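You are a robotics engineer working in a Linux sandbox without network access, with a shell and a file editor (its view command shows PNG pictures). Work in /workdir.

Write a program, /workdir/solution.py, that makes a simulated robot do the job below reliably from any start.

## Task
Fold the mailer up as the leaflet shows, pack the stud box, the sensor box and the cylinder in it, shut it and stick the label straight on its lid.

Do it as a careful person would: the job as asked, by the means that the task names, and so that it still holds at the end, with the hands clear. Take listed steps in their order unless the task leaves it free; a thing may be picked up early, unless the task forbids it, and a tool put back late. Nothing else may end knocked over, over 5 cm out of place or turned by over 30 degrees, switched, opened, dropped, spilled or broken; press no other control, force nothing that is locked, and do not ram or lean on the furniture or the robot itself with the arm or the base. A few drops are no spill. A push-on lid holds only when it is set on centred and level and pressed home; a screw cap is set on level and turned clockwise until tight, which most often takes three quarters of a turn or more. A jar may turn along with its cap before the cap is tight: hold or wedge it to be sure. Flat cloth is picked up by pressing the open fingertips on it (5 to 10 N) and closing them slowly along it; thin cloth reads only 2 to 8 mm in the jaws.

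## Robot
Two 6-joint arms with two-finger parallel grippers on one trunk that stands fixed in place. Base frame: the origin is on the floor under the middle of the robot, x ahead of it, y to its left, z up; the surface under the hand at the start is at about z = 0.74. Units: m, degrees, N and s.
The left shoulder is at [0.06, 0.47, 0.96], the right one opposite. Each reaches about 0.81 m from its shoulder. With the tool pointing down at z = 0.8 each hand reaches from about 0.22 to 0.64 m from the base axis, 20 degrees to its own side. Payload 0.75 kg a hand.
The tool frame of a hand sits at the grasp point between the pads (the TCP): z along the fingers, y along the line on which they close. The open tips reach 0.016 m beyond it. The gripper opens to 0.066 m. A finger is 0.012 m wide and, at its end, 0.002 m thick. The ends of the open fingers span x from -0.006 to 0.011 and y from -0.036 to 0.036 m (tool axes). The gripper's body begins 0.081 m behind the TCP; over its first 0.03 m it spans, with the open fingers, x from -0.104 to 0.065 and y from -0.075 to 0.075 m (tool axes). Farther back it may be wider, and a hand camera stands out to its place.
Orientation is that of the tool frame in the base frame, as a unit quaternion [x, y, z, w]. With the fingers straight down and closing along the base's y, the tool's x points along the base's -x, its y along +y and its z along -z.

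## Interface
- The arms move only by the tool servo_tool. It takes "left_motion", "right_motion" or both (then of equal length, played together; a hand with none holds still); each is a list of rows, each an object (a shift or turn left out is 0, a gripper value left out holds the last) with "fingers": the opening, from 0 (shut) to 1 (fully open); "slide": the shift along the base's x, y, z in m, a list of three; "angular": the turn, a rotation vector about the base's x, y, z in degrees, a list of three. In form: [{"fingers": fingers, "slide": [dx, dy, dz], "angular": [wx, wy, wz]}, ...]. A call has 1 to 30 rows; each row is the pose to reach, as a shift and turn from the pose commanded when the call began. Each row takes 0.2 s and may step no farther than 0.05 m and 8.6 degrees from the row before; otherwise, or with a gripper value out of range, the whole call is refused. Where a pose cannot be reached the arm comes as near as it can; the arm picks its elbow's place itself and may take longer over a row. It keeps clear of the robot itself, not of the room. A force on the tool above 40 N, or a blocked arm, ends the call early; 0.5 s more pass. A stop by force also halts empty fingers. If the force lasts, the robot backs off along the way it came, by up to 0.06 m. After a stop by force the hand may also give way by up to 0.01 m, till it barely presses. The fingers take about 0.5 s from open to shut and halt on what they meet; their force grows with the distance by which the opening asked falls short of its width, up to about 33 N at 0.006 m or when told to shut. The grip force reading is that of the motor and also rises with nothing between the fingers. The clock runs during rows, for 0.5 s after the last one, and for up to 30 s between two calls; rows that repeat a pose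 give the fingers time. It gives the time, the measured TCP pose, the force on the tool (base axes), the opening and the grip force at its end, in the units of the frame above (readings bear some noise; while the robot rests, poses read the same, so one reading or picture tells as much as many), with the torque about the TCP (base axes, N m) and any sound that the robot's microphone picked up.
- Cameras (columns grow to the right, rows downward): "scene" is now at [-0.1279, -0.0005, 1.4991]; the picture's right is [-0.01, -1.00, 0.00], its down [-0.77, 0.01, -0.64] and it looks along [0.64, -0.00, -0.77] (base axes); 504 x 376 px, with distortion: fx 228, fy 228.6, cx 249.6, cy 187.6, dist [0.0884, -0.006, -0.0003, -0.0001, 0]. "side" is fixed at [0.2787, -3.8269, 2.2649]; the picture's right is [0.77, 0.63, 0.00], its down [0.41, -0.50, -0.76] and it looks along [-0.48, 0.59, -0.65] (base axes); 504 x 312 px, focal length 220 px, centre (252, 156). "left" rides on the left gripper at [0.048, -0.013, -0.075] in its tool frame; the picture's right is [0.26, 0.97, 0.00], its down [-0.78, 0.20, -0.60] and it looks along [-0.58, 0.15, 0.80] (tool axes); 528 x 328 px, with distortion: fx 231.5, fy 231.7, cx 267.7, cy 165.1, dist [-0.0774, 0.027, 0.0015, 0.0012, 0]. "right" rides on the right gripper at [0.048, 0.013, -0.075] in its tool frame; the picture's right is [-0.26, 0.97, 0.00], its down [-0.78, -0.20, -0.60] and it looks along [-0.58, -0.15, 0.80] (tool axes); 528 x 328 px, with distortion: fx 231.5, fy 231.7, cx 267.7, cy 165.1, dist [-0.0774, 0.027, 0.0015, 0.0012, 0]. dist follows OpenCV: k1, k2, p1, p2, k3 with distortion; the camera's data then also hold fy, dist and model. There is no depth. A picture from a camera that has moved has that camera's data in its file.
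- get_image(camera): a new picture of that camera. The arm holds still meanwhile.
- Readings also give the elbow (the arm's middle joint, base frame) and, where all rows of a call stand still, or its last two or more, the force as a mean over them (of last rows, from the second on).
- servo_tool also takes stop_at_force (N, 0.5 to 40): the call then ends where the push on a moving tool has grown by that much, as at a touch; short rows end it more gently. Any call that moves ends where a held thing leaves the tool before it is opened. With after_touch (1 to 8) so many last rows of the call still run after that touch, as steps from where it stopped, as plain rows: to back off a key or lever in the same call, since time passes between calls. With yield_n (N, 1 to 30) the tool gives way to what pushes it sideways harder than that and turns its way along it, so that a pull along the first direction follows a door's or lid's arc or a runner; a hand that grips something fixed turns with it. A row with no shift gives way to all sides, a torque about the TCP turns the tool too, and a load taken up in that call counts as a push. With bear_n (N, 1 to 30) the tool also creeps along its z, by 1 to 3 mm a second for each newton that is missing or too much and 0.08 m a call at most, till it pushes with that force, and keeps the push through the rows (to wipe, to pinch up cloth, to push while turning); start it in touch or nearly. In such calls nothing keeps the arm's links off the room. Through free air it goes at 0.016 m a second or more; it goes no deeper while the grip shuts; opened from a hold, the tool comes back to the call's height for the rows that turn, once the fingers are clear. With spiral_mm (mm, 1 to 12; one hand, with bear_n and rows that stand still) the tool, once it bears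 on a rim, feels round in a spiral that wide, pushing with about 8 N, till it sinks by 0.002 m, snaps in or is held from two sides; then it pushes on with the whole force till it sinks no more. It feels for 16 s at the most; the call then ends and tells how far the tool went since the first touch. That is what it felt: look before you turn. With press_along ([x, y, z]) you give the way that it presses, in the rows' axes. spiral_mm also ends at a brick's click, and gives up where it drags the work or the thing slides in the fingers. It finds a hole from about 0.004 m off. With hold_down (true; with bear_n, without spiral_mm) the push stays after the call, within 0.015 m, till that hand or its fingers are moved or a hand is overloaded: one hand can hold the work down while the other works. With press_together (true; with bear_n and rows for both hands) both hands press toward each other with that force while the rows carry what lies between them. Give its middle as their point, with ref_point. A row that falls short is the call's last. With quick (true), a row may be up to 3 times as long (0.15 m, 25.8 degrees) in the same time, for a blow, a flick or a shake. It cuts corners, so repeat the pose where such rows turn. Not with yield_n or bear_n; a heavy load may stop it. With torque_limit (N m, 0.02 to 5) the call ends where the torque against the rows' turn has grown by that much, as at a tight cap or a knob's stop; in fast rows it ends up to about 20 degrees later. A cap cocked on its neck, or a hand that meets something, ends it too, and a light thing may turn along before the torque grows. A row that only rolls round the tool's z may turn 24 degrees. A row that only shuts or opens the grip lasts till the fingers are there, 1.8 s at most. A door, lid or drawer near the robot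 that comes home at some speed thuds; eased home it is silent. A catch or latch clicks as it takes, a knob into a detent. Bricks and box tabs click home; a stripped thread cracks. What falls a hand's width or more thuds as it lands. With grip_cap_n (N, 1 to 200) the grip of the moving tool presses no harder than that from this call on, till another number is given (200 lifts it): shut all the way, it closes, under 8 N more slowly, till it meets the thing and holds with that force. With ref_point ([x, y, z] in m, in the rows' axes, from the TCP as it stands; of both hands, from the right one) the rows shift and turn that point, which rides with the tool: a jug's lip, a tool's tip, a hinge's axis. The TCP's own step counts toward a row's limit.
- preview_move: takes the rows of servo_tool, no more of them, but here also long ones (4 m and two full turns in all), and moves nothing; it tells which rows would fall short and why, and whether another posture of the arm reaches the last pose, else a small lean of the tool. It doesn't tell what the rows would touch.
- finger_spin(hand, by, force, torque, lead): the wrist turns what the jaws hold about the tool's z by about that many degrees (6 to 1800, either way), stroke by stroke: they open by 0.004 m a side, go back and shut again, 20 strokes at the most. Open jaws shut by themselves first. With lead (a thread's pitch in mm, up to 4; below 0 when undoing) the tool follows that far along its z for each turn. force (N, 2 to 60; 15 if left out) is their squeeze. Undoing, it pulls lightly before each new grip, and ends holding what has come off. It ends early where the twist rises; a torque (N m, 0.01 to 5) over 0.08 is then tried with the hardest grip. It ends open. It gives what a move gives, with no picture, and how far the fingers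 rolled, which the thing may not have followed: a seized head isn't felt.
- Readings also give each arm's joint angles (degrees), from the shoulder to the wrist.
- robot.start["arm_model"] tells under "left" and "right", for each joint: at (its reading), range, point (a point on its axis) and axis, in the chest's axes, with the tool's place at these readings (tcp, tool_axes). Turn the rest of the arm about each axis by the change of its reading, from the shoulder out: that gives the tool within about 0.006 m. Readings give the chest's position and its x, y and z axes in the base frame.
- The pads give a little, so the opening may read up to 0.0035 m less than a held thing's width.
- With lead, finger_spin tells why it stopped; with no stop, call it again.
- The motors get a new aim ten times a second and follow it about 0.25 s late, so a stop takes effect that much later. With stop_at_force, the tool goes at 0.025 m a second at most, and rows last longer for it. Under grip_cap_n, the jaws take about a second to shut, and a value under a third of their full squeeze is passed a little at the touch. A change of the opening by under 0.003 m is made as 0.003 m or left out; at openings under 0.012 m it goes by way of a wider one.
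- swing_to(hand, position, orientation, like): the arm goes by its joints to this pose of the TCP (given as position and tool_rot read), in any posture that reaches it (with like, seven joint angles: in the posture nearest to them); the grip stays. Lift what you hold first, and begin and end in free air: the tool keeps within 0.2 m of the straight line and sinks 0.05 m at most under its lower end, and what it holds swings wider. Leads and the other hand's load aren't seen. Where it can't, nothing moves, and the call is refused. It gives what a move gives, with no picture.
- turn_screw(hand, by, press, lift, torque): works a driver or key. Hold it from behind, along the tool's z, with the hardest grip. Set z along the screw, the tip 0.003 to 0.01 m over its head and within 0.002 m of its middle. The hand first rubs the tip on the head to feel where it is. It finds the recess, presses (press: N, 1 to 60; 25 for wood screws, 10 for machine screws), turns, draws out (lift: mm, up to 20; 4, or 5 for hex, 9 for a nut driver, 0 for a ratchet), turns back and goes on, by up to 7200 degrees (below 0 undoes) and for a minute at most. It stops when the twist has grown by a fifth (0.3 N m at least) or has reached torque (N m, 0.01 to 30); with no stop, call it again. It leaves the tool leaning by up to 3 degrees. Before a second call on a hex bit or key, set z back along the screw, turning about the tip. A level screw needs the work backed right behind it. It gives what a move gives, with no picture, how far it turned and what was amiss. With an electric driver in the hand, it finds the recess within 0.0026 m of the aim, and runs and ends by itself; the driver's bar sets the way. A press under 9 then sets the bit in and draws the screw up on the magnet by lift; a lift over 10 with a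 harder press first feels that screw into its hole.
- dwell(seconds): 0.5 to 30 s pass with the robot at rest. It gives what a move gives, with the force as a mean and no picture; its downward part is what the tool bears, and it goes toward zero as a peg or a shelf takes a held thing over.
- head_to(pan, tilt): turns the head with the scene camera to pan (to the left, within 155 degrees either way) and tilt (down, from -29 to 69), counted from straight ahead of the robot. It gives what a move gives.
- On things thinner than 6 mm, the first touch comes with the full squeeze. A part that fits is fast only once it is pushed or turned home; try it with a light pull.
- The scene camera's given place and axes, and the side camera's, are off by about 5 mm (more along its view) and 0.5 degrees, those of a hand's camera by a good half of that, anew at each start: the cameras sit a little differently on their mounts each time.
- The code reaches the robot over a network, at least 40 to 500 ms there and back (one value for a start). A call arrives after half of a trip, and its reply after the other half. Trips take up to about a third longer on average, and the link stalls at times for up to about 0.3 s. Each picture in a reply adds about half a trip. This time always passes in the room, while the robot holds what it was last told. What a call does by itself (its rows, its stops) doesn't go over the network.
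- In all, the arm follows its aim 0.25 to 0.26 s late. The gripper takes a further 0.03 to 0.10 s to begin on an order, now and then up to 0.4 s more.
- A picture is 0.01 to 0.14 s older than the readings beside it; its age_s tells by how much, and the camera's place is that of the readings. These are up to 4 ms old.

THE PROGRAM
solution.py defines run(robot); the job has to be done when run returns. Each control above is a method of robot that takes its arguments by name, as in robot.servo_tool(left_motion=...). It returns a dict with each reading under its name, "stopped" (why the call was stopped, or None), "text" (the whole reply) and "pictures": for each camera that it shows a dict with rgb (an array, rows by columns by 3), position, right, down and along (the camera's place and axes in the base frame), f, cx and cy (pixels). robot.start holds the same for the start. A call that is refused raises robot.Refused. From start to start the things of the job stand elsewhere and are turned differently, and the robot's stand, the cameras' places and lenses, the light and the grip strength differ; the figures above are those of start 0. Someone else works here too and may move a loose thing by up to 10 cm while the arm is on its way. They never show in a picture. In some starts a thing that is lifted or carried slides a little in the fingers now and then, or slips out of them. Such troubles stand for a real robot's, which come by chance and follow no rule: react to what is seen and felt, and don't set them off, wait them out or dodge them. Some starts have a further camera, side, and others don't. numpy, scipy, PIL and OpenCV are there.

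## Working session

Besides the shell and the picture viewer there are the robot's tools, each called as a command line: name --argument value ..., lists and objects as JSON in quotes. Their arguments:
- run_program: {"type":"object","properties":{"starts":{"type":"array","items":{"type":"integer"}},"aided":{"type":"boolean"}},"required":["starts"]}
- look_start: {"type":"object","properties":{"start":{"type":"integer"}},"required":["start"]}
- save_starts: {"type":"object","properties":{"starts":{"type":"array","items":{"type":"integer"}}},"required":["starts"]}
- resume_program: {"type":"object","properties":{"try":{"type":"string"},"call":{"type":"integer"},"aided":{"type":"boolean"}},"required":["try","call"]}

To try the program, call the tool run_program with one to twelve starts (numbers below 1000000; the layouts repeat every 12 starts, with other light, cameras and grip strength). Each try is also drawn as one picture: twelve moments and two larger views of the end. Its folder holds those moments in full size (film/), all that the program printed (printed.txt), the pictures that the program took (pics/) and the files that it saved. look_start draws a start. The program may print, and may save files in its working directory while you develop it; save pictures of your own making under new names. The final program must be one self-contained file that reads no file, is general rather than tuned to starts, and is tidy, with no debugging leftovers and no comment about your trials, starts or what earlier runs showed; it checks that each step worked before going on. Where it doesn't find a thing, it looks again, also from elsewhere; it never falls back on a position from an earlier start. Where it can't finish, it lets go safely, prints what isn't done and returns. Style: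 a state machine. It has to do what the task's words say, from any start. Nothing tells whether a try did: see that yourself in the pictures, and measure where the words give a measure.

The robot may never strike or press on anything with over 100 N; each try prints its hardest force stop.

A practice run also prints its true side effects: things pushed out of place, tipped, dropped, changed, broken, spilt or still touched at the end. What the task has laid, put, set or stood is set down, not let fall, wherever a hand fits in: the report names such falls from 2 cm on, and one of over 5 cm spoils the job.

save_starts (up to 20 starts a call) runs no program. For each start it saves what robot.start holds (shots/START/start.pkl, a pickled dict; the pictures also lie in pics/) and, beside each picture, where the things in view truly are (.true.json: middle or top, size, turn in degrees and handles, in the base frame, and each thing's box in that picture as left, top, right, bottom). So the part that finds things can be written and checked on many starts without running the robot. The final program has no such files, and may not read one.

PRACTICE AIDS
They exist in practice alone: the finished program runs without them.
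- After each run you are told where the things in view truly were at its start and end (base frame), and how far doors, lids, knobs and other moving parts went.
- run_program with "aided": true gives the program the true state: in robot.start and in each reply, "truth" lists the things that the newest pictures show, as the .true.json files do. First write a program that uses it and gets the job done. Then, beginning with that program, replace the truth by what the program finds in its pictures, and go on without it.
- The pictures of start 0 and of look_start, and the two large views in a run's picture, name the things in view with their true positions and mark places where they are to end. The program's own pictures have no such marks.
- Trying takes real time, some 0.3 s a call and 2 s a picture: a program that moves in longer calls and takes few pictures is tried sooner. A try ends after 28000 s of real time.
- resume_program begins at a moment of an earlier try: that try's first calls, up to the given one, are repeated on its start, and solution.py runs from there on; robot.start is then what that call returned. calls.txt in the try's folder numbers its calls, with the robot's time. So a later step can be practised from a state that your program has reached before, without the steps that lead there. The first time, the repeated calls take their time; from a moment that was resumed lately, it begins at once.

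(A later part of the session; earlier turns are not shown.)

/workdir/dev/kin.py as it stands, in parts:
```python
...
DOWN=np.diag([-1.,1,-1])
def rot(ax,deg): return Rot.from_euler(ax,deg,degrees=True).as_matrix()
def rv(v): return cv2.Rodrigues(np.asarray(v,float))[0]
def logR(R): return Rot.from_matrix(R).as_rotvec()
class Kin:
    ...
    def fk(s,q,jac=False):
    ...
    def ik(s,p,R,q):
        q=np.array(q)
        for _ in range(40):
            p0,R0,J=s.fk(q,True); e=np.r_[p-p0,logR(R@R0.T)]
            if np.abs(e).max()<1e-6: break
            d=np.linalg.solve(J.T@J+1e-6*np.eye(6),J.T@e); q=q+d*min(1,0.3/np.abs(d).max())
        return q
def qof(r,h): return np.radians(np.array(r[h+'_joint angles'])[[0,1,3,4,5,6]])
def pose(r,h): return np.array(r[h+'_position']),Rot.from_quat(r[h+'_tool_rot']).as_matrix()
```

```bash
cd /workdir; cat > /tmp/a.py <<'E'
import sys; sys.path.insert(0,'dev')
from kin import *
np.set_printoptions(precision=2,floatmode='fixed')
for s,h,n in ((11,'left',46),):
    st,log=pickle.load(open(f'runs/003_start{s}/log.pkl','rb'))
    K=Kin(st,h); prev=qof(st,h);k=0
    for hh,p,R,r in log:
        if hh!=h: continue
        q=qof(r,h); pm,Rm=pose(r,h)
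        qm=K.ik(pm,Rm,q); qc=K.ik(p,R,q)
        J=K.fk(qm,True)[2]
        tau=J.T@np.r_[r[h+'_contact_force'],r[h+'_ft_torque']]
        print(' '.join('%6.1f'%x for x in np.degrees(qm-prev)),'|',' '.join('%5.2f'%x for x in np.degrees(qc-qm)),'|',' '.join('%4.1f'%x for x in tau[:5]))
        prev=qm
E
python3 /tmp/a.py
```

```text
  -5.3  -42.6   37.6    0.0    4.1   -5.3 | -1.00 -0.21  0.75 -0.10 -0.42 -0.99 | -0.3  0.0 -0.9 -0.2 -0.6
  43.5   73.5  -77.0   22.9   21.6   47.4 |  0.05  0.28 -0.32  1.05  0.22 -0.06 |  0.2  0.7  1.8 -0.4  1.3
   3.6   -1.0   14.1  -14.5  -11.3  -29.1 |  0.25 -1.67 -0.29  0.21  0.18 -0.05 | -0.4 -0.0 -1.6 -0.0 -1.3
  -1.0  -21.8   37.8   -8.2  -34.7  -30.5 |  0.05 -0.48 -0.80 -0.31  0.13  0.38 |  0.3 -0.1 -1.7  0.1 -1.0
  -5.0   -6.1    9.2    0.8   -3.1  -35.3 |  0.54 -0.54 -0.27 -1.09 -0.28  1.25 |  0.3  0.1 -1.5  0.1 -0.9
 -12.3   -1.9   18.3   56.6  -24.9  -61.7 |  0.52  1.13  0.21  0.49 -1.50 -0.38 | -0.3 -0.9 -0.8  0.1 -0.1
  20.1   19.5  -35.6  -56.4   23.4   69.6 |  0.88  1.01 -1.22 -1.30  0.31  1.40 |  0.1  0.2  1.4  0.1  0.8
   7.5   18.6  -49.4  -10.9   53.5    7.4 |  0.37  0.82 -1.25 -0.78  0.63  0.06 | -0.6  0.7  1.9 -0.0  1.5
 -20.7  -16.4   39.1   10.7  -42.5  -60.5 |  0.36 -1.79  1.08 -1.11 -2.13  0.77 |  0.7  0.5 -1.1  0.3 -0.9
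   1.4   16.5  -32.5   -0.2   15.2  -37.9 |  0.39 -1.13  1.80 -0.86 -2.71  0.06 |  0.3  1.1  2.3  0.1  1.6
   5.8   -2.7    4.6    0.1   -1.7   85.3 |  0.57 -2.10  0.15 -0.95 -0.25  0.78 | -0.5 -0.4 -2.2 -0.2 -1.8
  15.5  -12.7   30.7   -1.9  -18.6  106.3 | -0.27 -1.10 -0.64  0.98  0.09 -0.86 | -0.2  0.1 -1.5 -0.1 -1.0
   3.3   14.7  -27.1   -7.8   34.5    4.0 | -0.15  0.80 -1.23  0.67  0.35 -0.19 | -0.5  0.4  1.6 -0.1  1.1
 -17.9  -16.7   29.0   24.7  -49.2  -29.4 | -0.53 -1.31 -0.28  1.64  0.07 -1.62 | -0.3 -0.1 -1.9  0.0 -1.1
   1.7   -3.6    4.3   -5.6   13.9   46.5 | -0.19 -1.36 -0.07  1.45 -0.23 -1.21 | -0.1  0.2 -0.8 -0.0 -0.7
  -2.8  -10.3    3.0  -10.2    6.9  -84.4 |  0.05 -0.85 -0.43 -0.24  0.36  0.08 |  0.2 -0.1 -1.5  0.2 -1.0
  -0.2   -0.2    0.2    0.4    0.2   -0.5 | -0.10 -0.89 -0.40 -0.25  0.08  0.15 |  0.5  0.1 -1.2  0.2 -0.8
  -0.1   -0.7    0.4   -0.0    0.0    0.3 |  0.08 -0.93 -0.08 -0.35  0.19  0.32 | -0.1 -0.3 -1.7 -0.0 -1.1
   1.0   -0.0    1.0   -0.5   -0.4    1.1 |  0.18 -0.76 -0.27 -0.32  0.14  0.22 | -0.5  0.3 -1.1 -0.2 -0.8
   1.0   -0.4    0.6    4.2    1.7    2.8 |  0.37 -0.69 -0.37  0.03  0.19  0.08 | -0.6 -0.1 -1.2 -0.3 -0.9
   0.7    0.1   -0.1   -0.0    0.2    0.7 |  0.53 -0.84 -0.06  0.19 -0.18  0.20 | -0.2  0.1 -1.2 -0.1 -0.9
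  -0.1    0.8   -2.8   -0.1    1.8    0.2 |  0.16  1.04 -0.90 -0.25  0.18  0.26 |  0.0  0.2  1.2  0.0  0.7
   2.0    1.2   -1.9   -1.3    0.1    2.1 |  0.60  1.03 -1.26 -0.15  0.37  0.37 | -0.3  0.4  1.5 -0.1  0.9
   2.5    4.5   -6.4   -0.1    1.9    0.6 |  0.47  0.89 -1.27 -0.19  0.83  0.54 |  0.1  0.3  1.7  0.1  1.0
   0.0   -0.0   -0.0   -0.0    0.0    0.0 |  0.12  0.67 -1.01  0.05  0.76 -0.02 | -0.0  0.1  1.1  0.0  0.6
   0.0    0.6   -2.2   -0.5    1.4    0.1 |  0.24  0.74 -0.85 -0.09  0.37  0.17 | -0.4  0.3  1.7 -0.2  1.0
  -0.3    0.0    1.9    0.7   -2.8   -1.2 | -0.13  0.52 -0.37  0.20  0.17 -0.28 |  0.1 -0.3 -0.8 -0.0 -0.3
  -3.5    0.4    2.8    2.9   -0.2   -5.7 | -0.28  1.27 -0.63  0.13  0.27 -0.45 |  0.0 -0.6 -0.5 -0.0  0.0
  -0.1    0.0    0.4    0.2   -0.0   -0.3 | -0.02  0.92 -0.63 -0.32  0.31 -0.20 |  0.1 -0.7 -1.0  0.1 -0.3
   0.4   -0.0    0.0   -0.9    0.2   -0.1 |  0.17  0.59 -0.99 -0.33  0.32  0.22 |  0.1  0.4  1.0  0.0  0.4
  -1.2    0.1   -0.1    0.0   -0.2   -0.7 | -0.20  1.05 -0.80 -0.00  0.33 -0.29 |  0.6 -0.4 -0.3  0.2  0.1
  -4.4    3.6   -5.1    2.0    4.8  -12.6 |  0.05  1.06 -1.42 -0.14  0.68 -0.01 |  0.1  0.3  1.6 -0.1  1.0
  -0.0    0.1   -0.2   -0.0    0.1   -0.0 |  0.15  0.89 -1.10 -0.26  0.45  0.31 | -0.1  0.3  1.6 -0.2  0.9
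   0.0    0.0   -0.0   -0.5    0.4   -0.1 |  0.17 -0.19 -0.59 -0.41  0.49 -0.06 | -0.2 -0.4 -1.2  0.1 -0.8
  -1.4    1.4   -2.2   -0.4    0.3   -0.7 |  0.22  1.09 -1.74 -0.35  0.90  0.39 |  0.2  0.8  1.9  0.0  1.0
   0.9    0.1    0.7   -3.2   -1.8    4.4 |  0.57  0.06 -1.09 -0.48  0.75  0.78 | -0.4 -0.3 -1.1 -0.1 -0.6
  -0.1    0.3   -1.6    0.2    1.5   -0.0 |  0.48  0.91 -1.36 -0.36  0.52  0.38 |  0.0  0.4  1.6 -0.0  0.9
   0.4   -0.0    1.6   -0.1   -1.3    0.3 |  0.38 -0.46 -0.52 -0.15  0.40  0.52 | -0.3 -0.1 -1.0 -0.1 -0.6
   0.1   -0.6    2.0    0.3   -1.4   -0.8 |  0.31 -1.24 -0.18 -0.10 -0.11  0.06 | -0.1  0.1 -1.3  0.0 -0.9
   3.8    5.1  -11.4   -2.5    7.8    4.7 |  0.49  0.88 -1.28 -0.62  0.85  0.59 | -0.2  0.6  1.8 -0.1  1.0
   0.2    0.7   -1.3   -0.4    1.2    0.1 |  0.30  0.57 -0.61 -0.31  0.06  0.20 | -0.3  0.3  1.5 -0.1  1.0
  -0.1    0.4   -0.9    0.1   -0.1    0.4 |  0.13  0.74 -0.79 -0.21  0.09  0.35 |  0.1 -0.0  1.0 -0.0  0.8
   0.3    0.0    1.8    1.0   -0.5   -0.0 |  0.46 -0.54 -0.32 -0.29  0.18  0.44 | -0.6 -0.7 -1.7 -0.2 -0.9
   0.0   -0.0   -1.6    3.7    8.3    0.1 |  0.05 -0.96 -1.06 -0.15  0.68 -0.02 | -0.0  0.8  0.4 -0.1 -0.2
  -0.0   -0.1    0.1    0.1   -0.2   -0.0 |  0.19 -0.93 -0.99 -0.17  0.74  0.16 | -0.4  0.8 -0.1 -0.2 -0.5
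   0.3   -1.6    3.4    0.8   -1.8    0.6 |  0.04 -1.03 -0.74 -0.06  0.31 -0.10 | -0.0  0.3 -1.6  0.0 -1.4
 -39.6  -64.4   51.7   -6.1   -4.4   11.8 | -0.40 -0.31  1.17 -0.27 -0.45 -0.24 | -0.1  0.1 -0.9 -0.0 -0.7
```

```bash
cd /workdir; cat >> dev/kin.py <<'E'
def project(pic,P,pose=None):
    c,R=pose if pose is not None else campose(pic)
    X=(np.asarray(P)-c)@R; z=np.maximum(X[...,2],1e-3); x=X[...,0]/z;y=X[...,1]/z
    k1,k2,p1,p2,k3=pic['dist']; r2=np.minimum(x*x+y*y,4); g=1+k1*r2+k2*r2*r2
    return np.stack([pic['f']*(x*g+2*p1*x*y+p2*(r2+2*x*x))+pic['cx'],pic['fy']*(y*g+p1*(r2+2*y*y)+2*p2*x*y)+pic['cy']],-1)
def campose(pic):
    return np.array(pic['position']),Rot.from_matrix(np.array([pic['right'],pic['down'],pic['along']]).T).as_matrix()
E
cat > /tmp/a.py <<'E'
import sys; sys.path.insert(0,'dev')
from kin import *
st,log=pickle.load(open(f'runs/003_start0/log.pkl','rb'))
m=[t for t in st['truth'] if t['name']=='mailer'][0]
c=np.array(m['centre']);c[2]=0.743;Rm=rot('z',m['yaw']+90)
X,Y=np.meshgrid(np.arange(320,-150,-1.),np.arange(270,-270,-1.),indexing='ij')
P=np.stack([X,Y,0*X],-1)/1000@Rm.T+c
out=[]
pics=[r['pictures'][cc] for h,cc,R,r in log if h=='pic']
for i in (0,1,3,7,8,15):
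    pic=pics[i]
    uv=project(pic,P).astype(np.float32)
    im=cv2.remap(pic['rgb'],uv[...,0],uv[...,1],cv2.INTER_CUBIC)
    for x in(-56.5,56.5,119.5,229.5): cv2.line(im,(0,int(320-x)),(540,int(320-x)),(0,255,0))
    for y in(-98,98,-168,168): cv2.line(im,(270-y,0),(270-y,470),(0,255,0))
    out.append(im)
cv2.imwrite('pics/m.png',np.vstack([np.hstack(out[:3]),np.hstack(out[3:])])[...,::-1])
E
python3 /tmp/a.py
```

```text
(no output)
```

View /workdir/pics/m.png

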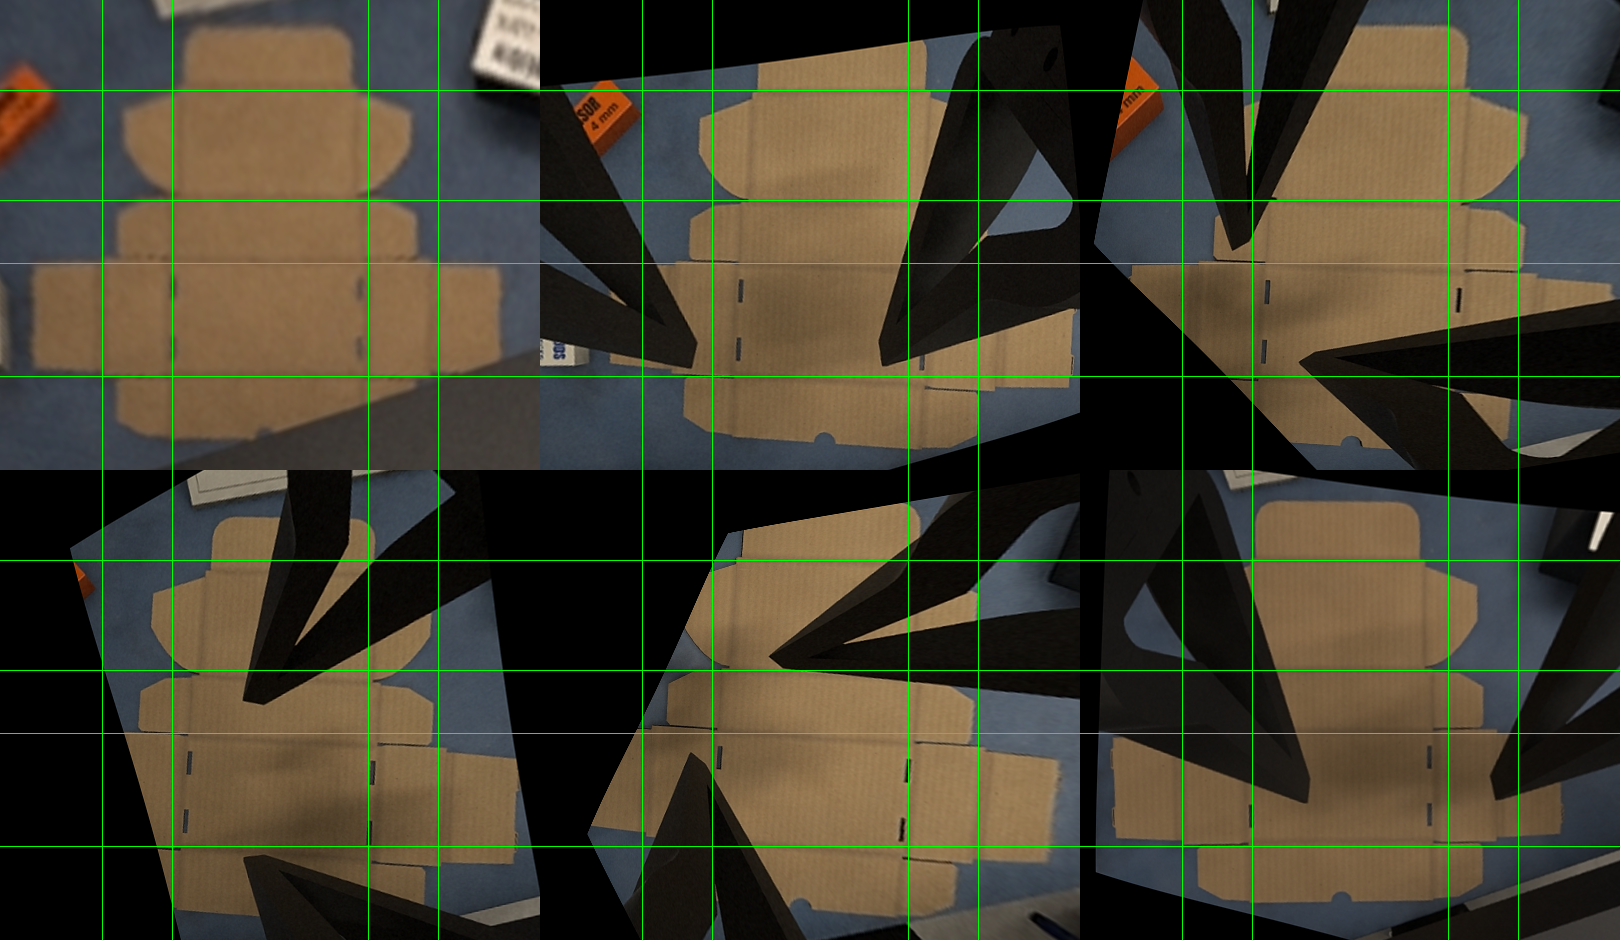

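```bash
cd /workdir; cat > dev/flat.py <<'E'
import sys; sys.path.insert(0,'/workdir/dev')
from kin import *
from scipy.ndimage import map_coordinates
HALF=[[(-119.5,12),(-119.5,93)],[(-117.5,97),(-117.5,120),(-104,145),(-61,145)],[(-56.5,147),(-56.5,166)],[(-53,170),(-53,230),(53,230),(53,170)],[(56.5,166),(56.5,147)],[(61,145),(104,145),(117.5,120),(117.5,100)],[(127,108),(140,125),(165,140),(202,140),(226,89)],[(232,83),(270,83),(283,77),(289,64),(289,0)]]
def samples(half,step=6):
    P=[];N=[];I=[];k=0
    for line in half:
        for a,b in zip(line[:-1],line[1:]):
            a=np.array(a,float);b=np.array(b,float);L=np.linalg.norm(b-a);n=max(1,int(L/step))
            t=(b-a)/L
            for s in (np.arange(n)+.5)/n:
                for sg in(1,-1):
                    P.append((a+s*(b-a))*[1,sg]);N.append(np.array([-t[1],t[0]])*[1,sg]);I.append(k)
            k+=1
    return np.array(P)/1000,np.array(N),np.array(I)
def feat(rgb):
    f=cv2.GaussianBlur(rgb.astype(np.float32),(0,0),0.7)
    return (f[...,0]-f[...,2])/(f.sum(2)+20), f.mean(2)
def fit(pic,c,Rm,pose0,P2,N2,radii=(30,30,20,12,8,5,3,3,2,2)):
    F,V=feat(pic['rgb']); cam,R=pose0
    f=cv2.GaussianBlur(pic['rgb'].astype(np.float32),(0,0),0.7); G=f[...,0]-f[...,2]
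    N=np.c_[N2,0*N2[:,0]]@Rm.T; P0=np.c_[P2,0*P2[:,0]]@Rm.T+c
    H,W=F.shape
    for rad in radii:
        P=P0.copy(); P[:,2]+=np.where(((cam-P)*N).sum(1)>0,0.0005,0.003)
        uv=project(pic,P,(cam,R)); T=np.cross(N,[0,0,1])
        t=project(pic,P+T*1e-3,(cam,R))-uv; n=np.c_[t[:,1],-t[:,0]];n/=np.linalg.norm(n,axis=1)[:,None]+1e-9
        n*=np.sign(((project(pic,P+N*1e-3,(cam,R))-uv)*n).sum(1))[:,None]
        s=np.arange(-rad-4,rad+4.01,.5); S=uv[:,None]+s[None,:,None]*n[:,None]
        pr=map_coordinates(F,[S[...,1],S[...,0]],order=1,cval=np.nan); pv=map_coordinates(V,[S[...,1],S[...,0]],order=1,cval=np.nan); pg=map_coordinates(G,[S[...,1],S[...,0]],order=1,cval=np.nan)
        good=(pr[:,:-16]>0.12)&(pr[:,16:]<-0.01)&(pv[:,16:]>30)
        g=np.where(good,pg[:,7:-9]-pg[:,9:-7],0); g=np.nan_to_num(g)
        k=g.argmax(1); ok=(g.max(1)>3)&(((P-cam)@R)[:,2]>0.03)
        kk=np.clip(k[:,None]+np.arange(-2,3),0,g.shape[1]-1); gw=np.maximum(np.take_along_axis(g,kk,1),0)**2
        d=(gw*s[8:-8][kk]).sum(1)/(gw.sum(1)+1e-9)
        J=[]
        for i in range(6):
            e=np.zeros(6);e[i]=1e-5
            J.append(((project(pic,P,(cam+e[:3],rv(e[3:])@R))-uv)*n).sum(1)/1e-5)
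        J=np.array(J).T[ok];d_=d[ok];x=np.zeros(6)
        for _ in range(6):
            w=1/(1+((d_-J@x)/max(0.7,rad/4))**2)
            A=J.T@(J*w[:,None])+np.diag([1/.01**2]*3+[1/.06**2]*3)*(3 if rad>6 else .1)
            x=np.linalg.solve(A,J.T@(w*d_))
        cam=cam+x[:3];R=rv(x[3:])@R
    scale=((project(pic,P+N*1e-3,(cam,R))-project(pic,P,(cam,R)))*n).sum(1)
    return cam,R,ok,d,scale,np.linalg.inv(A)
E
cat > /tmp/a.py <<'E'
import sys; sys.path.insert(0,'dev')
from flat import *
P2,N2,I=samples(HALF)
X,Y=np.meshgrid(np.arange(300,-130,-.4),np.arange(245,-245,-.4),indexing='ij')
stack=[];res=[]
for s in(0,2,11):
  st,log=pickle.load(open(f'runs/003_start{s}/log.pkl','rb'))
  m=[t for t in st['truth'] if t['name']=='mailer'][0]
  c=np.array(m['centre']);c[2]=0.74;Rm=rot('z',m['yaw']+90)
  P=np.stack([X,Y,0*X+3],-1)/1000@Rm.T+c
  for h,cc,R,r in log:
    if h!='pic' or cc=='scene': continue
    pic=r['pictures'][cc]
    cam,R,ok,d,sc,C=fit(pic,c,Rm,campose(pic),P2,N2)
    res.append(np.where(ok,d/sc,np.nan))
    if ok.sum()>90 and np.median(np.abs(d[ok]))<0.7 and s!=11:
        uv=project(pic,P,(cam,R)).astype(np.float32)
        im=cv2.remap(pic['rgb'],uv[...,0],uv[...,1],cv2.INTER_CUBIC).astype(np.float32)
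        dark=cv2.erode(cv2.dilate(cv2.erode((im.mean(2)<38).astype(np.uint8),np.ones((15,15))),np.ones((31,31))),np.ones((1,1)))>0
        w=1/np.linalg.norm(P-cam,axis=2)**6*(~dark)
        stack.append((im*w[...,None],w))
        if len(stack)>1: stack=[(stack[0][0]+stack[1][0],stack[0][1]+stack[1][1])]
    print(ok.sum(),'%.1f'%np.median(np.abs(d[ok])),end=' | ')
im=np.clip(stack[0][0]/(stack[0][1][...,None]+1e-9)*1.4,0,255).astype(np.uint8)
for line in HALF:
    cv2.polylines(im,[np.array([[(245-y)/.4,(300-x)/.4] for x,y in line]).round().astype(np.int32)],False,(0,255,0))
for x in(-56.5,56.5,119.5,229.5): cv2.line(im,(560,int((300-x)/.4)),(660,int((300-x)/.4)),(0,255,0))
for y in(-98,98,-168,168,161.3,-161.3): cv2.line(im,(int((245-y)/.4),730),(int((245-y)/.4),770),(0,255,0))
cv2.imwrite('pics/m.png',im[...,::-1])
res=np.array(res)
print([round(np.nanmedian(res[:,I==k]),1) for k in range(I.max()+1)])
E
python3 /tmp/a.py 2>&1 | sed 's/np.float64//g'
```

```text
149 0.5 | 89 0.5 | 121 0.5 | 164 0.5 | 136 0.4 | 99 0.5 | 147 0.8 | 119 0.5 | 117 0.5 | 85 0.5 | 126 0.5 | 116 0.4 | 75 0.4 | 71 0.5 | 184 0.5 | 102 0.6 | 133 0.5 | 173 0.5 | 158 0.5 | 125 0.5 | 158 0.6 | 147 0.5 | 95 0.4 | 97 0.5 | 111 0.5 | 105 0.4 | 84 0.4 | 63 0.5 | 126 0.9 | 77 0.6 | 113 0.5 | 162 0.5 | 140 0.5 | 93 0.5 | 141 0.5 | 95 0.5 | 82 0.5 | 83 0.5 | 119 0.4 | 111 0.4 | 77 0.1 | 75 0.5 | 144 0.7 | 84 0.5 | 119 0.5 | 167 0.5 | 133 0.4 | 95 0.5 | 129 0.5 | 100 0.5 | 81 0.9 | 85 0.4 | 109 0.4 | 115 0.4 | 80 0.4 | 66 0.6 | 148 0.6 | 88 0.6 | 122 0.5 | 174 0.5 | 130 0.4 | 100 0.5 | 145 0.6 | 101 0.5 | 79 0.7 | 90 0.5 | 122 0.5 | 120 0.5 | 84 0.1 | 77 0.5 | 163 0.6 | 104 0.5 | 129 0.4 | 166 0.5 | 168 0.5 | 114 0.5 | 139 0.9 | 130 0.5 | 91 0.5 | 99 0.5 | 120 0.5 | 110 0.4 | 77 0.3 | 61 0.5 | [(0.0), (-0.6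), (-0.6), (0.8), (1.3), (-0.1), (-0.3), (-0.4), (1.1), (1.5), (-0.1), (-0.7), (-2.1), (-1.9), (0.9), (0.1), (0.0), (-0.1), (-0.2), (-0.1)]
```

View /workdir/pics/m.png

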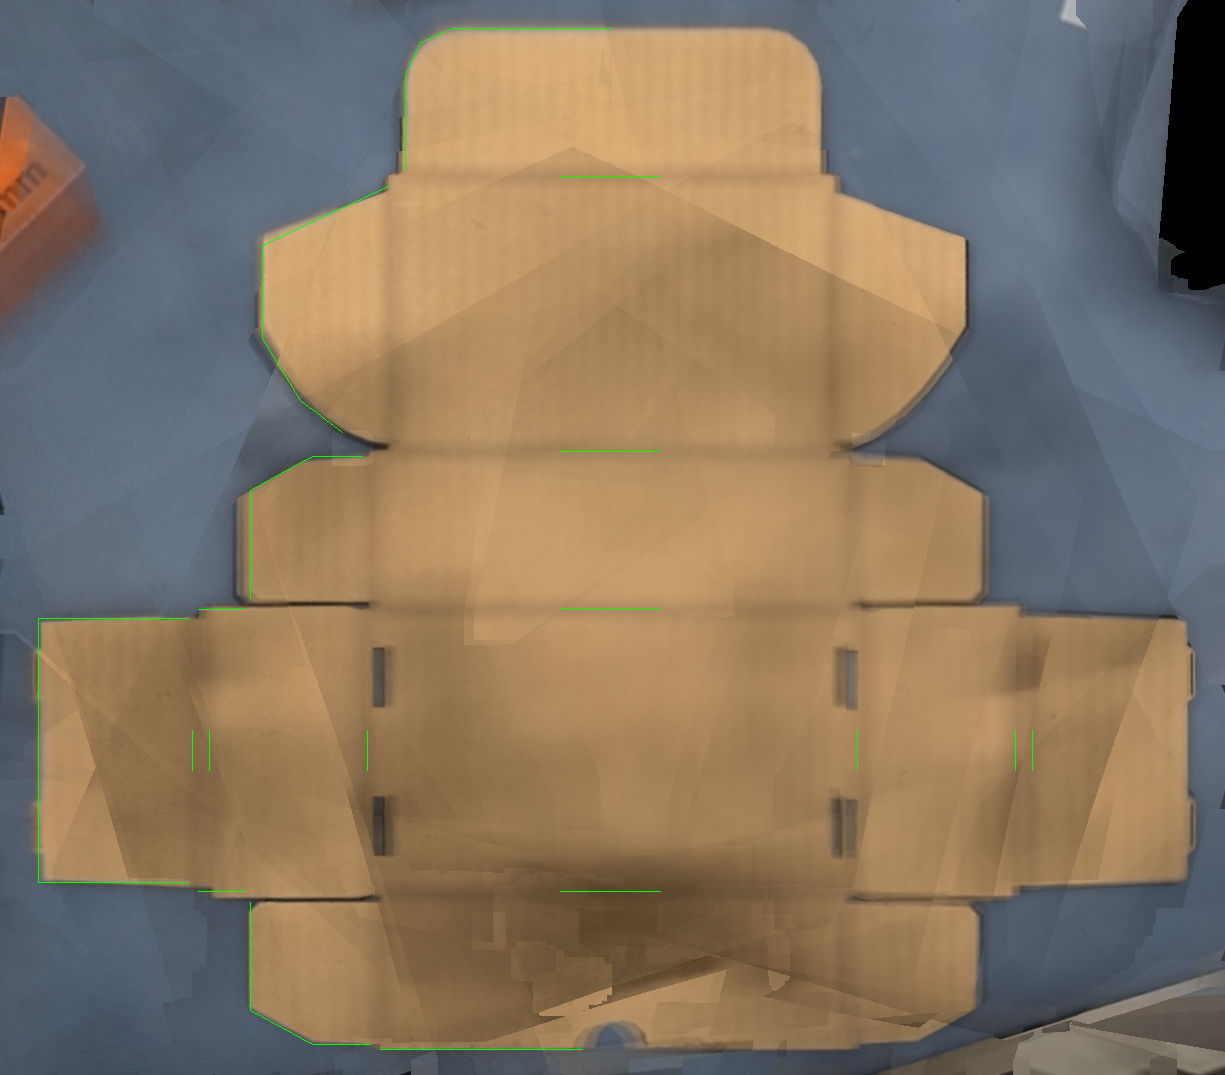

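```bash
cd /workdir; python3 - <<'E'
import re
s=open('dev/flat.py').read()
s=re.sub(r"HALF=.*\n","HALF=[[(-119.5,12),(-119.5,93)],[(-117,99),(-117,122),(-103,147.5),(-61,147.5)],[(-58,150),(-58,161)],[(-54.5,170),(-52.5,230),(-42,230)],[(-17,230),(17,230)],[(42,230),(52.5,230),(54.5,170)],[(58,161),(58,150)],[(61,147.5),(103,147.5),(117,122),(117,103)],[(126,104),(136,118),(150,130.5),(169,140.5),(204,140.5),(222.5,90)],[(242,83),(270,83),(283,77),(289,64),(289,0)]]\n",s)
open('dev/flat.py','w').write(s)
E
cat > /tmp/a.py <<'E'
import sys; sys.path.insert(0,'dev')
from flat import *
np.set_printoptions(precision=1,floatmode='fixed')
P2,N2,I=samples(HALF)
res=[];out={}
for s in(0,2,11):
  st,log=pickle.load(open(f'runs/003_start{s}/log.pkl','rb'))
  m=[t for t in st['truth'] if t['name']=='mailer'][0]
  c=np.array(m['centre']);c[2]=0.74;Rm=rot('z',m['yaw']+90)
  for h,cc,R,r in log:
    if h!='pic': last=r; continue
    if cc=='scene': continue
    pic=r['pictures'][cc]; c0,R0=campose(pic)
    cam,R,ok,d,sc,C=fit(pic,c,Rm,(c0,R0),P2,N2)
    res.append(np.where(ok,d/sc,np.nan))
    p,Rt=pose(last,cc); dR=R@R0.T; tip=cam+dR@(p-c0)
    out.setdefault((s,cc),[]).append((last,pic,cam,R,C,ok.sum(),np.median(np.abs(d[ok]))))
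    if s==0: print(s,cc[0],ok.sum(),'%.2f'%np.median(np.abs(d[ok])),'tcp err',(tip-p)*1000,'rot base',np.degrees(logR(dR)),'rot tool',np.degrees(Rt.T@logR(dR)),'sd',np.sqrt(np.diag(C))[:3]*1000,np.degrees(qof(last,cc)).round().astype(int))
res=np.array(res)
print([round(np.nanmedian(res[:,I==k]),1) for k in range(I.max()+1)])
pickle.dump(out,open('/tmp/poses.pkl','wb'))
E
python3 /tmp/a.py 2>&1 | sed 's/np.float64//g'
```

```text
0 l 131 0.44 tcp err [6.7 5.4 0.7] rot base [ 3.6 -0.5  2.4] rot tool [-1.9  0.6 -3.8] sd [1.0 1.1 0.3] [ 51  49  41  17 114  37]
0 l 74 0.47 tcp err [6.4 1.3 2.3] rot base [ 3.4 -0.7  3.0] rot tool [-1.4  2.0 -3.9] sd [0.8 1.1 0.3] [53 45 60  3 96  5]
0 l 111 0.37 tcp err [3.7 1.8 1.6] rot base [2.2 0.3 3.1] rot tool [-0.1  2.1 -3.1] sd [0.6 0.8 0.5] [ 46  25  96   1  60 -32]
0 l 144 0.40 tcp err [2.3 2.0 2.6] rot base [2.1 0.8 2.9] rot tool [ 1.4  1.6 -3.0] sd [0.4 0.3 0.5] [ 40  22 101   1  60 -69]
0 l 125 0.40 tcp err [-0.5  0.8  1.8] rot base [0.8 3.0 1.7] rot tool [ 1.8 -0.2 -3.0] sd [0.6 0.3 0.3] [  26   24  111   42   49 -111]
0 l 81 0.37 tcp err [3.5 4.6 0.1] rot base [1.7 0.5 2.9] rot tool [ 1.0  1.4 -2.9] sd [0.7 0.9 0.3] [ 52  34  93   1  54 -57]
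0 l 133 0.45 tcp err [3.6 2.7 1.3] rot base [ 1.2 -1.8  3.4] rot tool [ 0.2  1.6 -3.6] sd [0.8 0.9 0.3] [ 63  45  57 -16  97 -44]
0 l 106 0.40 tcp err [0.5 2.5 0.9] rot base [2.0 0.9 3.5] rot tool [ 2.1  0.1 -3.5] sd [0.5 0.4 0.3] [  41   42   68    0   72 -107]
0 l 108 0.12 tcp err [ -9.5  14.7 -19.2] rot base [4.7 3.5 3.4] rot tool [ 4.3 -4.0 -3.4] sd [0.4 0.9 0.3] [  45   67   16    0   97 -141]
0 l 74 0.40 tcp err [-0.0  0.6  0.2] rot base [ 2.4 -0.5  4.0] rot tool [ 0.3  2.3 -4.1] sd [1.1 1.1 0.6] [ 50  54  46   1  84 -57]
0 l 114 0.40 tcp err [ 6.0  6.7 -0.3] rot base [ 2.1 -0.4  3.0] rot tool [-2.0  0.3 -3.0] sd [0.4 1.1 0.4] [61 32 94  0 56 44]
0 l 104 0.33 tcp err [6.9 2.9 4.0] rot base [ 1.9 -2.1  3.3] rot tool [-2.4  0.0 -3.5] sd [1.2 1.9 1.6] [ 68  41  77 -16  81  56]
0 l 67 0.09 tcp err [ 4.8  6.0 -2.4] rot base [1.7 1.4 2.2] rot tool [-1.2  1.0 -2.8] sd [1.6 2.2 0.6] [47 37 82 22 54 18]
0 l 65 0.36 tcp err [5.9 5.3 0.4] rot base [3.1 0.9 2.9] rot tool [-2.7 -0.3 -3.4] sd [1.8 1.4 0.8] [48 33 88 10 64 67]
0 r 161 0.42 tcp err [-3.7 -7.2  9.9] rot base [-0.5  1.2 -0.4] rot tool [0.5 1.0 0.8] sd [0.9 1.1 0.4] [ 53  61  14  28 111  79]
0 r 87 0.44 tcp err [-1.4 -5.1 10.1] rot base [-0.8  1.8 -1.3] rot tool [-0.1  2.0  1.4] sd [1.1 0.9 0.6] [57 53 43 13 98 44]
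0 r 119 0.10 tcp err [-1.3 -9.6  6.7] rot base [-0.4  1.8 -1.9] rot tool [-0.9  1.6  1.9] sd [0.5 0.7 0.5] [60 28 91  0 61 16]
0 r 143 0.43 tcp err [  0.6 -10.8   7.6] rot base [-0.5  1.9 -1.9] rot tool [-1.7  1.0  2.0] sd [0.5 0.4 0.7] [ 58  20 103   2  58 -17]
0 r 145 0.40 tcp err [  1.3 -10.7   2.3] rot base [ 0.9  2.5 -1.3] rot tool [-1.6 -0.2  2.5] sd [0.4 0.3 0.4] [ 53  14 129  56  14 -73]
0 r 112 0.46 tcp err [  1.2 -10.7   6.0] rot base [-0.3  1.8 -1.8] rot tool [-1.5  0.7  1.9] sd [0.5 0.4 0.3] [ 60  40  78   2  60 -14]
0 r 137 0.48 tcp err [ 0.6 -9.7  8.0] rot base [-0.4  1.2 -1.3] rot tool [-1.3  0.7  1.0] sd [0.7 0.7 0.4] [ 62  66  17  -1 112 -11]
0 r 134 0.39 tcp err [ 5.8 -8.9  3.4] rot base [ 0.2  2.2 -1.5] rot tool [-1.7 -1.1  1.7] sd [0.4 0.2 0.3] [ 44  35  89  12  57 -76]
0 r 88 0.39 tcp err [ 8.0 -7.0  4.8] rot base [ 0.2  1.9 -1.3] rot tool [-0.5 -1.8  1.4] sd [0.6 0.7 0.6] [  43   56   44    9   84 -112]
0 r 86 0.39 tcp err [-0.9 -8.6  6.5] rot base [-0.6  1.8 -2.2] rot tool [-1.3  1.0  2.5] sd [0.5 1.2 1.1] [ 50  47  62   5  64 -25]
0 r 102 0.45 tcp err [-4.8 -5.0  4.2] rot base [-0.5  1.2 -2.0] rot tool [1.1 1.0 1.8] sd [0.9 0.8 1.2] [ 71  46  68 -11  66  92]
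0 r 90 0.11 tcp err [-2.5 -1.2 11.3] rot base [ 0.7  1.7 -2.3] rot tool [0.1 2.5 1.5] sd [1.4 1.0 1.8] [ 71  70  23 -11 107  84]
0 r 82 0.36 tcp err [-2.6 -9.0  0.1] rot base [ 0.6  1.1 -1.4] rot tool [0.0 0.6 1.8] sd [0.5 1.1 0.8] [58 36 90 -9 30 84]
0 r 53 0.33 tcp err [-0.3  0.0  6.6] rot base [-0.9  2.2 -2.4] rot tool [2.4 0.3 2.4] sd [1.2 1.2 1.1] [ 62  36  85  -4  56 121]
[(0.1), (-0.0), (-0.2), (0.0), (0.6), (-0.5), (0.0), (0.0), (0.1), (-0.7), (0.5), (0.2), (-0.1), (-0.1), (-1.2), (-1.3), (-0.2), (1.0), (0.7), (0.0), (-0.1), (-0.5), (-0.3)]
```

```bash
cd /workdir; cat > /tmp/b.py <<'E'
import sys; sys.path.insert(0,'dev')
from flat import *
from scipy.optimize import least_squares
np.set_printoptions(precision=1,floatmode='fixed')
out=pickle.load(open('/tmp/poses.pkl','rb'))
def grav(K,q):
    p,R,J=K.fk(q,True); pw=p-R[:,2]*0.12
    A=J[3:].T
    # torque arms of a unit weight near the gripper
    Jw=J[:3]+np.cross(A,pw-p).T
    return -Jw[2]
def model(K,last,h,pic,x,use):
    p,R=pose(last,h); q=K.ik(p,R,qof(last,h)); c0,R0=campose(pic)
    tc=R.T@(c0-p);Rc=R.T@R0
    dq=x[:6].copy()
    if 'g' in use: dq+=x[18:24]*grav(K,q)
    p1,R1=K.fk(q+dq)
    if 'b' in use:
        Rb=rv(x[15:18]); o=np.array([.3,0,.8]); p1=Rb@(p1-o)+o+x[12:15];R1=Rb@R1
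    return p1+R1@(tc+x[6:9]),R1@rv(x[9:12])@Rc
sig=np.r_[[.08]*6,[.003]*3,[.006]*3,[.003]*3,[.01]*3,[.05]*6]
for (s,h),L in out.items():
    st,_=pickle.load(open(f'runs/003_start{s}/log.pkl','rb'));K=Kin(st,h)
    for use in('','g','gb'):
        def f(x,raw=False):
            r=[]
            for last,pic,cam,R,C,n,md in L:
                c,Rr=model(K,last,h,pic,x,use); e=np.r_[cam-c,logR(R@Rr.T)]
                Cc=C*1.5+np.diag([.0007**2]*3+[.002**2]*3)
                if raw: p=pose(last,h)[0]; r.append(np.r_[(e[:3]+np.cross(e[3:],p-cam))*1000,np.degrees(e[3:])])
                else: r.append(np.linalg.solve(np.linalg.cholesky(Cc),e))
            return np.array(r) if raw else np.r_[np.concatenate(r),x/sig]
        o=least_squares(f,np.zeros(24),loss='soft_l1',f_scale=1.5,x_scale=sig,max_nfev=12);x=o.x
        print(s,h[0],use.ljust(2),'cost %.0f'%o.cost,'dq',np.degrees(x[:6]),'cam',x[6:9]*1000,np.degrees(x[9:12]),'g',np.degrees(x[18:24]) if 'g' in use else '','b',(x[12:15]*1000,np.degrees(x[15:18])) if 'b' in use else '','med',np.median(np.abs(f(x,True)),0))
E
python3 /tmp/b.py 2>&1 | sed 's/array//g'
```

```text
0 l    cost 124 dq [-0.2  1.1 -1.3 -1.1  2.2  3.4] cam [-2.4  0.6 -3.5] [-0.1 -0.3 -0.0] g  b  med [0.5 1.6 0.6 0.3 0.1 0.1]
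0 l g  cost 122 dq [-0.2  0.9 -0.8 -1.1  2.2  3.4] cam [-2.4  0.6 -3.4] [-0.1 -0.3 -0.0] g [ 0.0  0.4 -2.1 -2.5  0.9  0.0] b  med [0.4 1.5 0.6 0.3 0.1 0.1]
0 l gb cost 119 dq [-0.2  1.5 -1.1 -1.0  2.1  3.4] cam [-2.4  0.6 -2.2] [-0.1 -0.4 -0.0] g [-0.0 -0.3 -2.2 -3.4  1.5  0.0] b (([-0.7,  1.8,  1.3]), ([ 0.3,  0.0, -0.0])) med [0.7 1.4 0.7 0.2 0.1 0.1]
0 r    cost 62 dq [-0.8 -0.3 -0.1  1.2  1.5  0.6] cam [ 5.6 -1.5 -2.0] [-0.1  0.0  0.0] g  b  med [1.3 0.8 1.2 0.2 0.3 0.1]
0 r g  cost 62 dq [-0.8 -0.4 -0.1  1.2  1.5  0.5] cam [ 5.6 -1.5 -2.0] [-0.1  0.0  0.0] g [ 0.0  0.0 -0.2  0.2  0.1 -0.0] b  med [1.3 0.8 1.1 0.2 0.3 0.1]
0 r gb cost 41 dq [-0.6  0.4 -0.1  1.1  1.3  1.3] cam [ 7.0 -0.9 -6.1] [-0.0 -0.2  0.0] g [-0.0 -0.1 -1.5  0.0  0.1  0.0] b (([ 1.2, -1.4,  1.0]), ([0.1, 0.3, 0.6])) med [1.0 0.9 0.7 0.2 0.2 0.1]
2 l    cost 26 dq [-1.2  0.2 -0.3  2.4  1.3 -0.9] cam [ 2.9  0.4 -6.7] [-0.2 -0.1 -0.0] g  b  med [0.5 0.9 0.5 0.2 0.1 0.1]
2 l g  cost 24 dq [-1.2  0.2  0.2  2.4  1.3 -0.9] cam [ 3.0  0.5 -6.7] [-0.2 -0.1 -0.0] g [ 0.0  0.1 -2.2 -1.4  0.2 -0.0] b  med [0.3 0.9 0.4 0.2 0.1 0.1]
2 l gb cost 23 dq [-1.1  0.2  0.2  2.3  1.2 -0.7] cam [ 2.8  0.1 -6.3] [-0.2 -0.1 -0.0] g [ 0.0  0.1 -1.8 -1.1  0.3  0.0] b (([0.2, 0.4, 0.6]), ([-0.0,  0.1, -0.1])) med [0.4 0.8 0.4 0.2 0.1 0.1]
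2 r    cost 39 dq [ 0.7  0.6 -0.5 -3.1  0.4 -1.2] cam [ 0.7  0.1 -4.9] [ 0.1 -0.2 -0.0] g  b  med [0.6 1.7 0.6 0.2 0.1 0.1]
2 r g  cost 33 dq [ 0.7  1.2 -0.1 -3.1  0.4 -1.2] cam [ 0.7  0.1 -5.7] [ 0.1 -0.2 -0.0] g [-0.0 -0.7 -2.1 -3.1 -2.0 -0.0] b  med [0.6 1.6 0.7 0.2 0.1 0.1]
2 r gb cost 19 dq [ 0.8  0.6  0.3 -2.7  0.2 -0.7] cam [ 0.9  0.6 -3.2] [ 0.0 -0.3 -0.0] g [-0.0 -0.5 -1.4 -0.9 -0.6  0.0] b (([1.7, 0.0, 0.8]), ([-0.4, -0.3,  0.6])) med [0.6 1.0 0.5 0.1 0.1 0.1]
11 l    cost 23 dq [-0.7  0.3 -0.2  0.8  1.1 -3.7] cam [ 1.7  0.9 -4.6] [ 0.0 -0.3  0.0] g  b  med [0.6 1.1 0.5 0.1 0.2 0.1]
11 l g  cost 23 dq [-0.7  0.3  0.1  0.8  1.1 -3.7] cam [ 1.7  1.0 -4.6] [ 0.0 -0.3  0.0] g [ 0.0  0.1 -1.4 -0.6 -0.5 -0.0] b  med [0.7 1.0 0.5 0.2 0.2 0.1]
11 l gb cost 21 dq [-0.7  0.3  0.1  1.0  1.1 -3.6] cam [ 1.8  0.9 -4.2] [ 0.1 -0.3  0.0] g [ 0.0  0.0 -1.4 -0.3 -0.0  0.0] b (([0.3, 0.2, 0.2]), ([ 0.1, -0.2, -0.1])) med [0.6 0.9 0.4 0.2 0.1 0.1]
11 r    cost 41 dq [-0.0  0.6 -0.5 -0.2  0.4 -0.5] cam [-0.2  0.4 -0.3] [-0.2 -0.2 -0.0] g  b  med [0.8 1.2 0.9 0.3 0.3 0.2]
11 r g  cost 39 dq [-0.0  0.7 -0.0 -0.2  0.4 -0.5] cam [-0.2  0.4 -0.4] [-0.2 -0.3 -0.0] g [-0.0 -0.1 -2.0 -0.2 -1.2 -0.0] b  med [0.9 1.1 0.9 0.3 0.3 0.2]
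11 r gb cost 35 dq [ 0.0  1.3 -0.3 -0.1  0.3 -0.2] cam [-0.4  0.8 -0.4] [-0.2 -0.2 -0.0] g [ 0.0 -0.5 -1.5  0.2 -0.7 -0.0] b (([ 0.4, -1.4,  2.0]), ([ 0.0, -0.2,  0.3])) med [0.6 0.6 0.8 0.2 0.3 0.1]
```

```bash
cd /workdir; cat dev/kin.py > solution.py; cat >> solution.py <<'E'
def run(robot):
    rng=np.random.default_rng(1)
    cmd={h:list(pose(robot.start,h)) for h in('left','right')}
    K={h:Kin(robot.start,h) for h in cmd}; Q={h:qof(robot.start,h) for h in cmd}
    log=[]
    def go(h,p,R,f=None,tag='',hold=1,**kw):
        p=np.array(p);p0,R0=cmd[h]
        v=np.degrees(logR(R@R0.T))
        n=int(max(np.linalg.norm(p-p0)/0.03,np.linalg.norm(v)/7))+1
        rows=[{'slide':list((p-p0)*i/n),'angular':list(v*i/n)} for i in range(1,n+1)]
        if f is not None: rows[0]['fingers']=f
        rows+=[rows[-1]]*hold
        r=robot.servo_tool(**{h+'_motion':rows},**kw)
        cmd[h]=[p,R]; Q[h]=qof(r,h)
        if r['stopped'] or 'reach' in r['text']: print(tag,r['stopped'],[l for l in r['text'].split('\n') if 'reach' in l])
        r.pop('truth',0)
        log.append((h,p,R,r,tag))
        return r
    def pic(c):
        r=robot.get_image(camera=c); log.append(('pic',c,None,r,''))
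    go('right',[0.28,-0.2,0.97],DOWN); go('right',[0.25,-0.42,1.0],DOWN)
    for h,sg in(('left',1),('right',-1)):
        for (x,y,z,yaw,pitch) in [(.3,.3,.92,-40,0),(.3,.15,.88,-60,-20),(.3,0.02,.82,-70,-30),(.42,.12,.84,-60,-10),(.25,0.08,.80,-80,0),(.45,.05,.9,-60,-40)]:
            go(h,[x,sg*y,z+(0.02 if sg<0 else 0)],rot('z',sg*yaw)@rot('y',pitch)@DOWN,tag='big')
            q=K[h].ik(*cmd[h],Q[h])
            for k in range(2):
                s=rng.choice([-1,1],6); s[1]=-s[2] if k else s[2]
                for a in(1.5,-1.5):
                    go(h,*K[h].fk(q+np.radians(a*s*[1,1,1,2,2,2])),tag='step')
            r=robot.dwell(seconds=2);log.append((h,*cmd[h],r,'dwell'))
        # press on the blank
        R=rot('z',-sg*70)@rot('y',-20)@DOWN
        go(h,[0.31,0.04,0.79],R,0,tag='big')
        for z in list(np.arange(0.77,0.72,-0.004))+list(np.arange(0.726,0.78,0.006)):
            r=go(h,[0.31,0.04,z],R,tag='press',hold=2)
            if r[h+'_contact_force'][2]>25: break
        go(h,[0.31,sg*0.1,0.9],R,1,tag='big')
        go(h,[0.25,sg*0.43,1.0],DOWN,tag='big')
    # finger shape
    go('right',[0.33,-0.10,0.90],rot('z',90)@rot('y',-45)@DOWN,tag='big')
    for f in(0,1):
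      for yaw in(-120,-90,-60,-30,0,30,60,90) if f==0 else (90,0,-90):
        go('left',[0.33,0.09,0.86],rot('z',yaw)@DOWN,f,tag='shape');pic('right')
    pickle.dump((robot.start,log),open('log.pkl','wb'))
E
```

```text
(no output)
```

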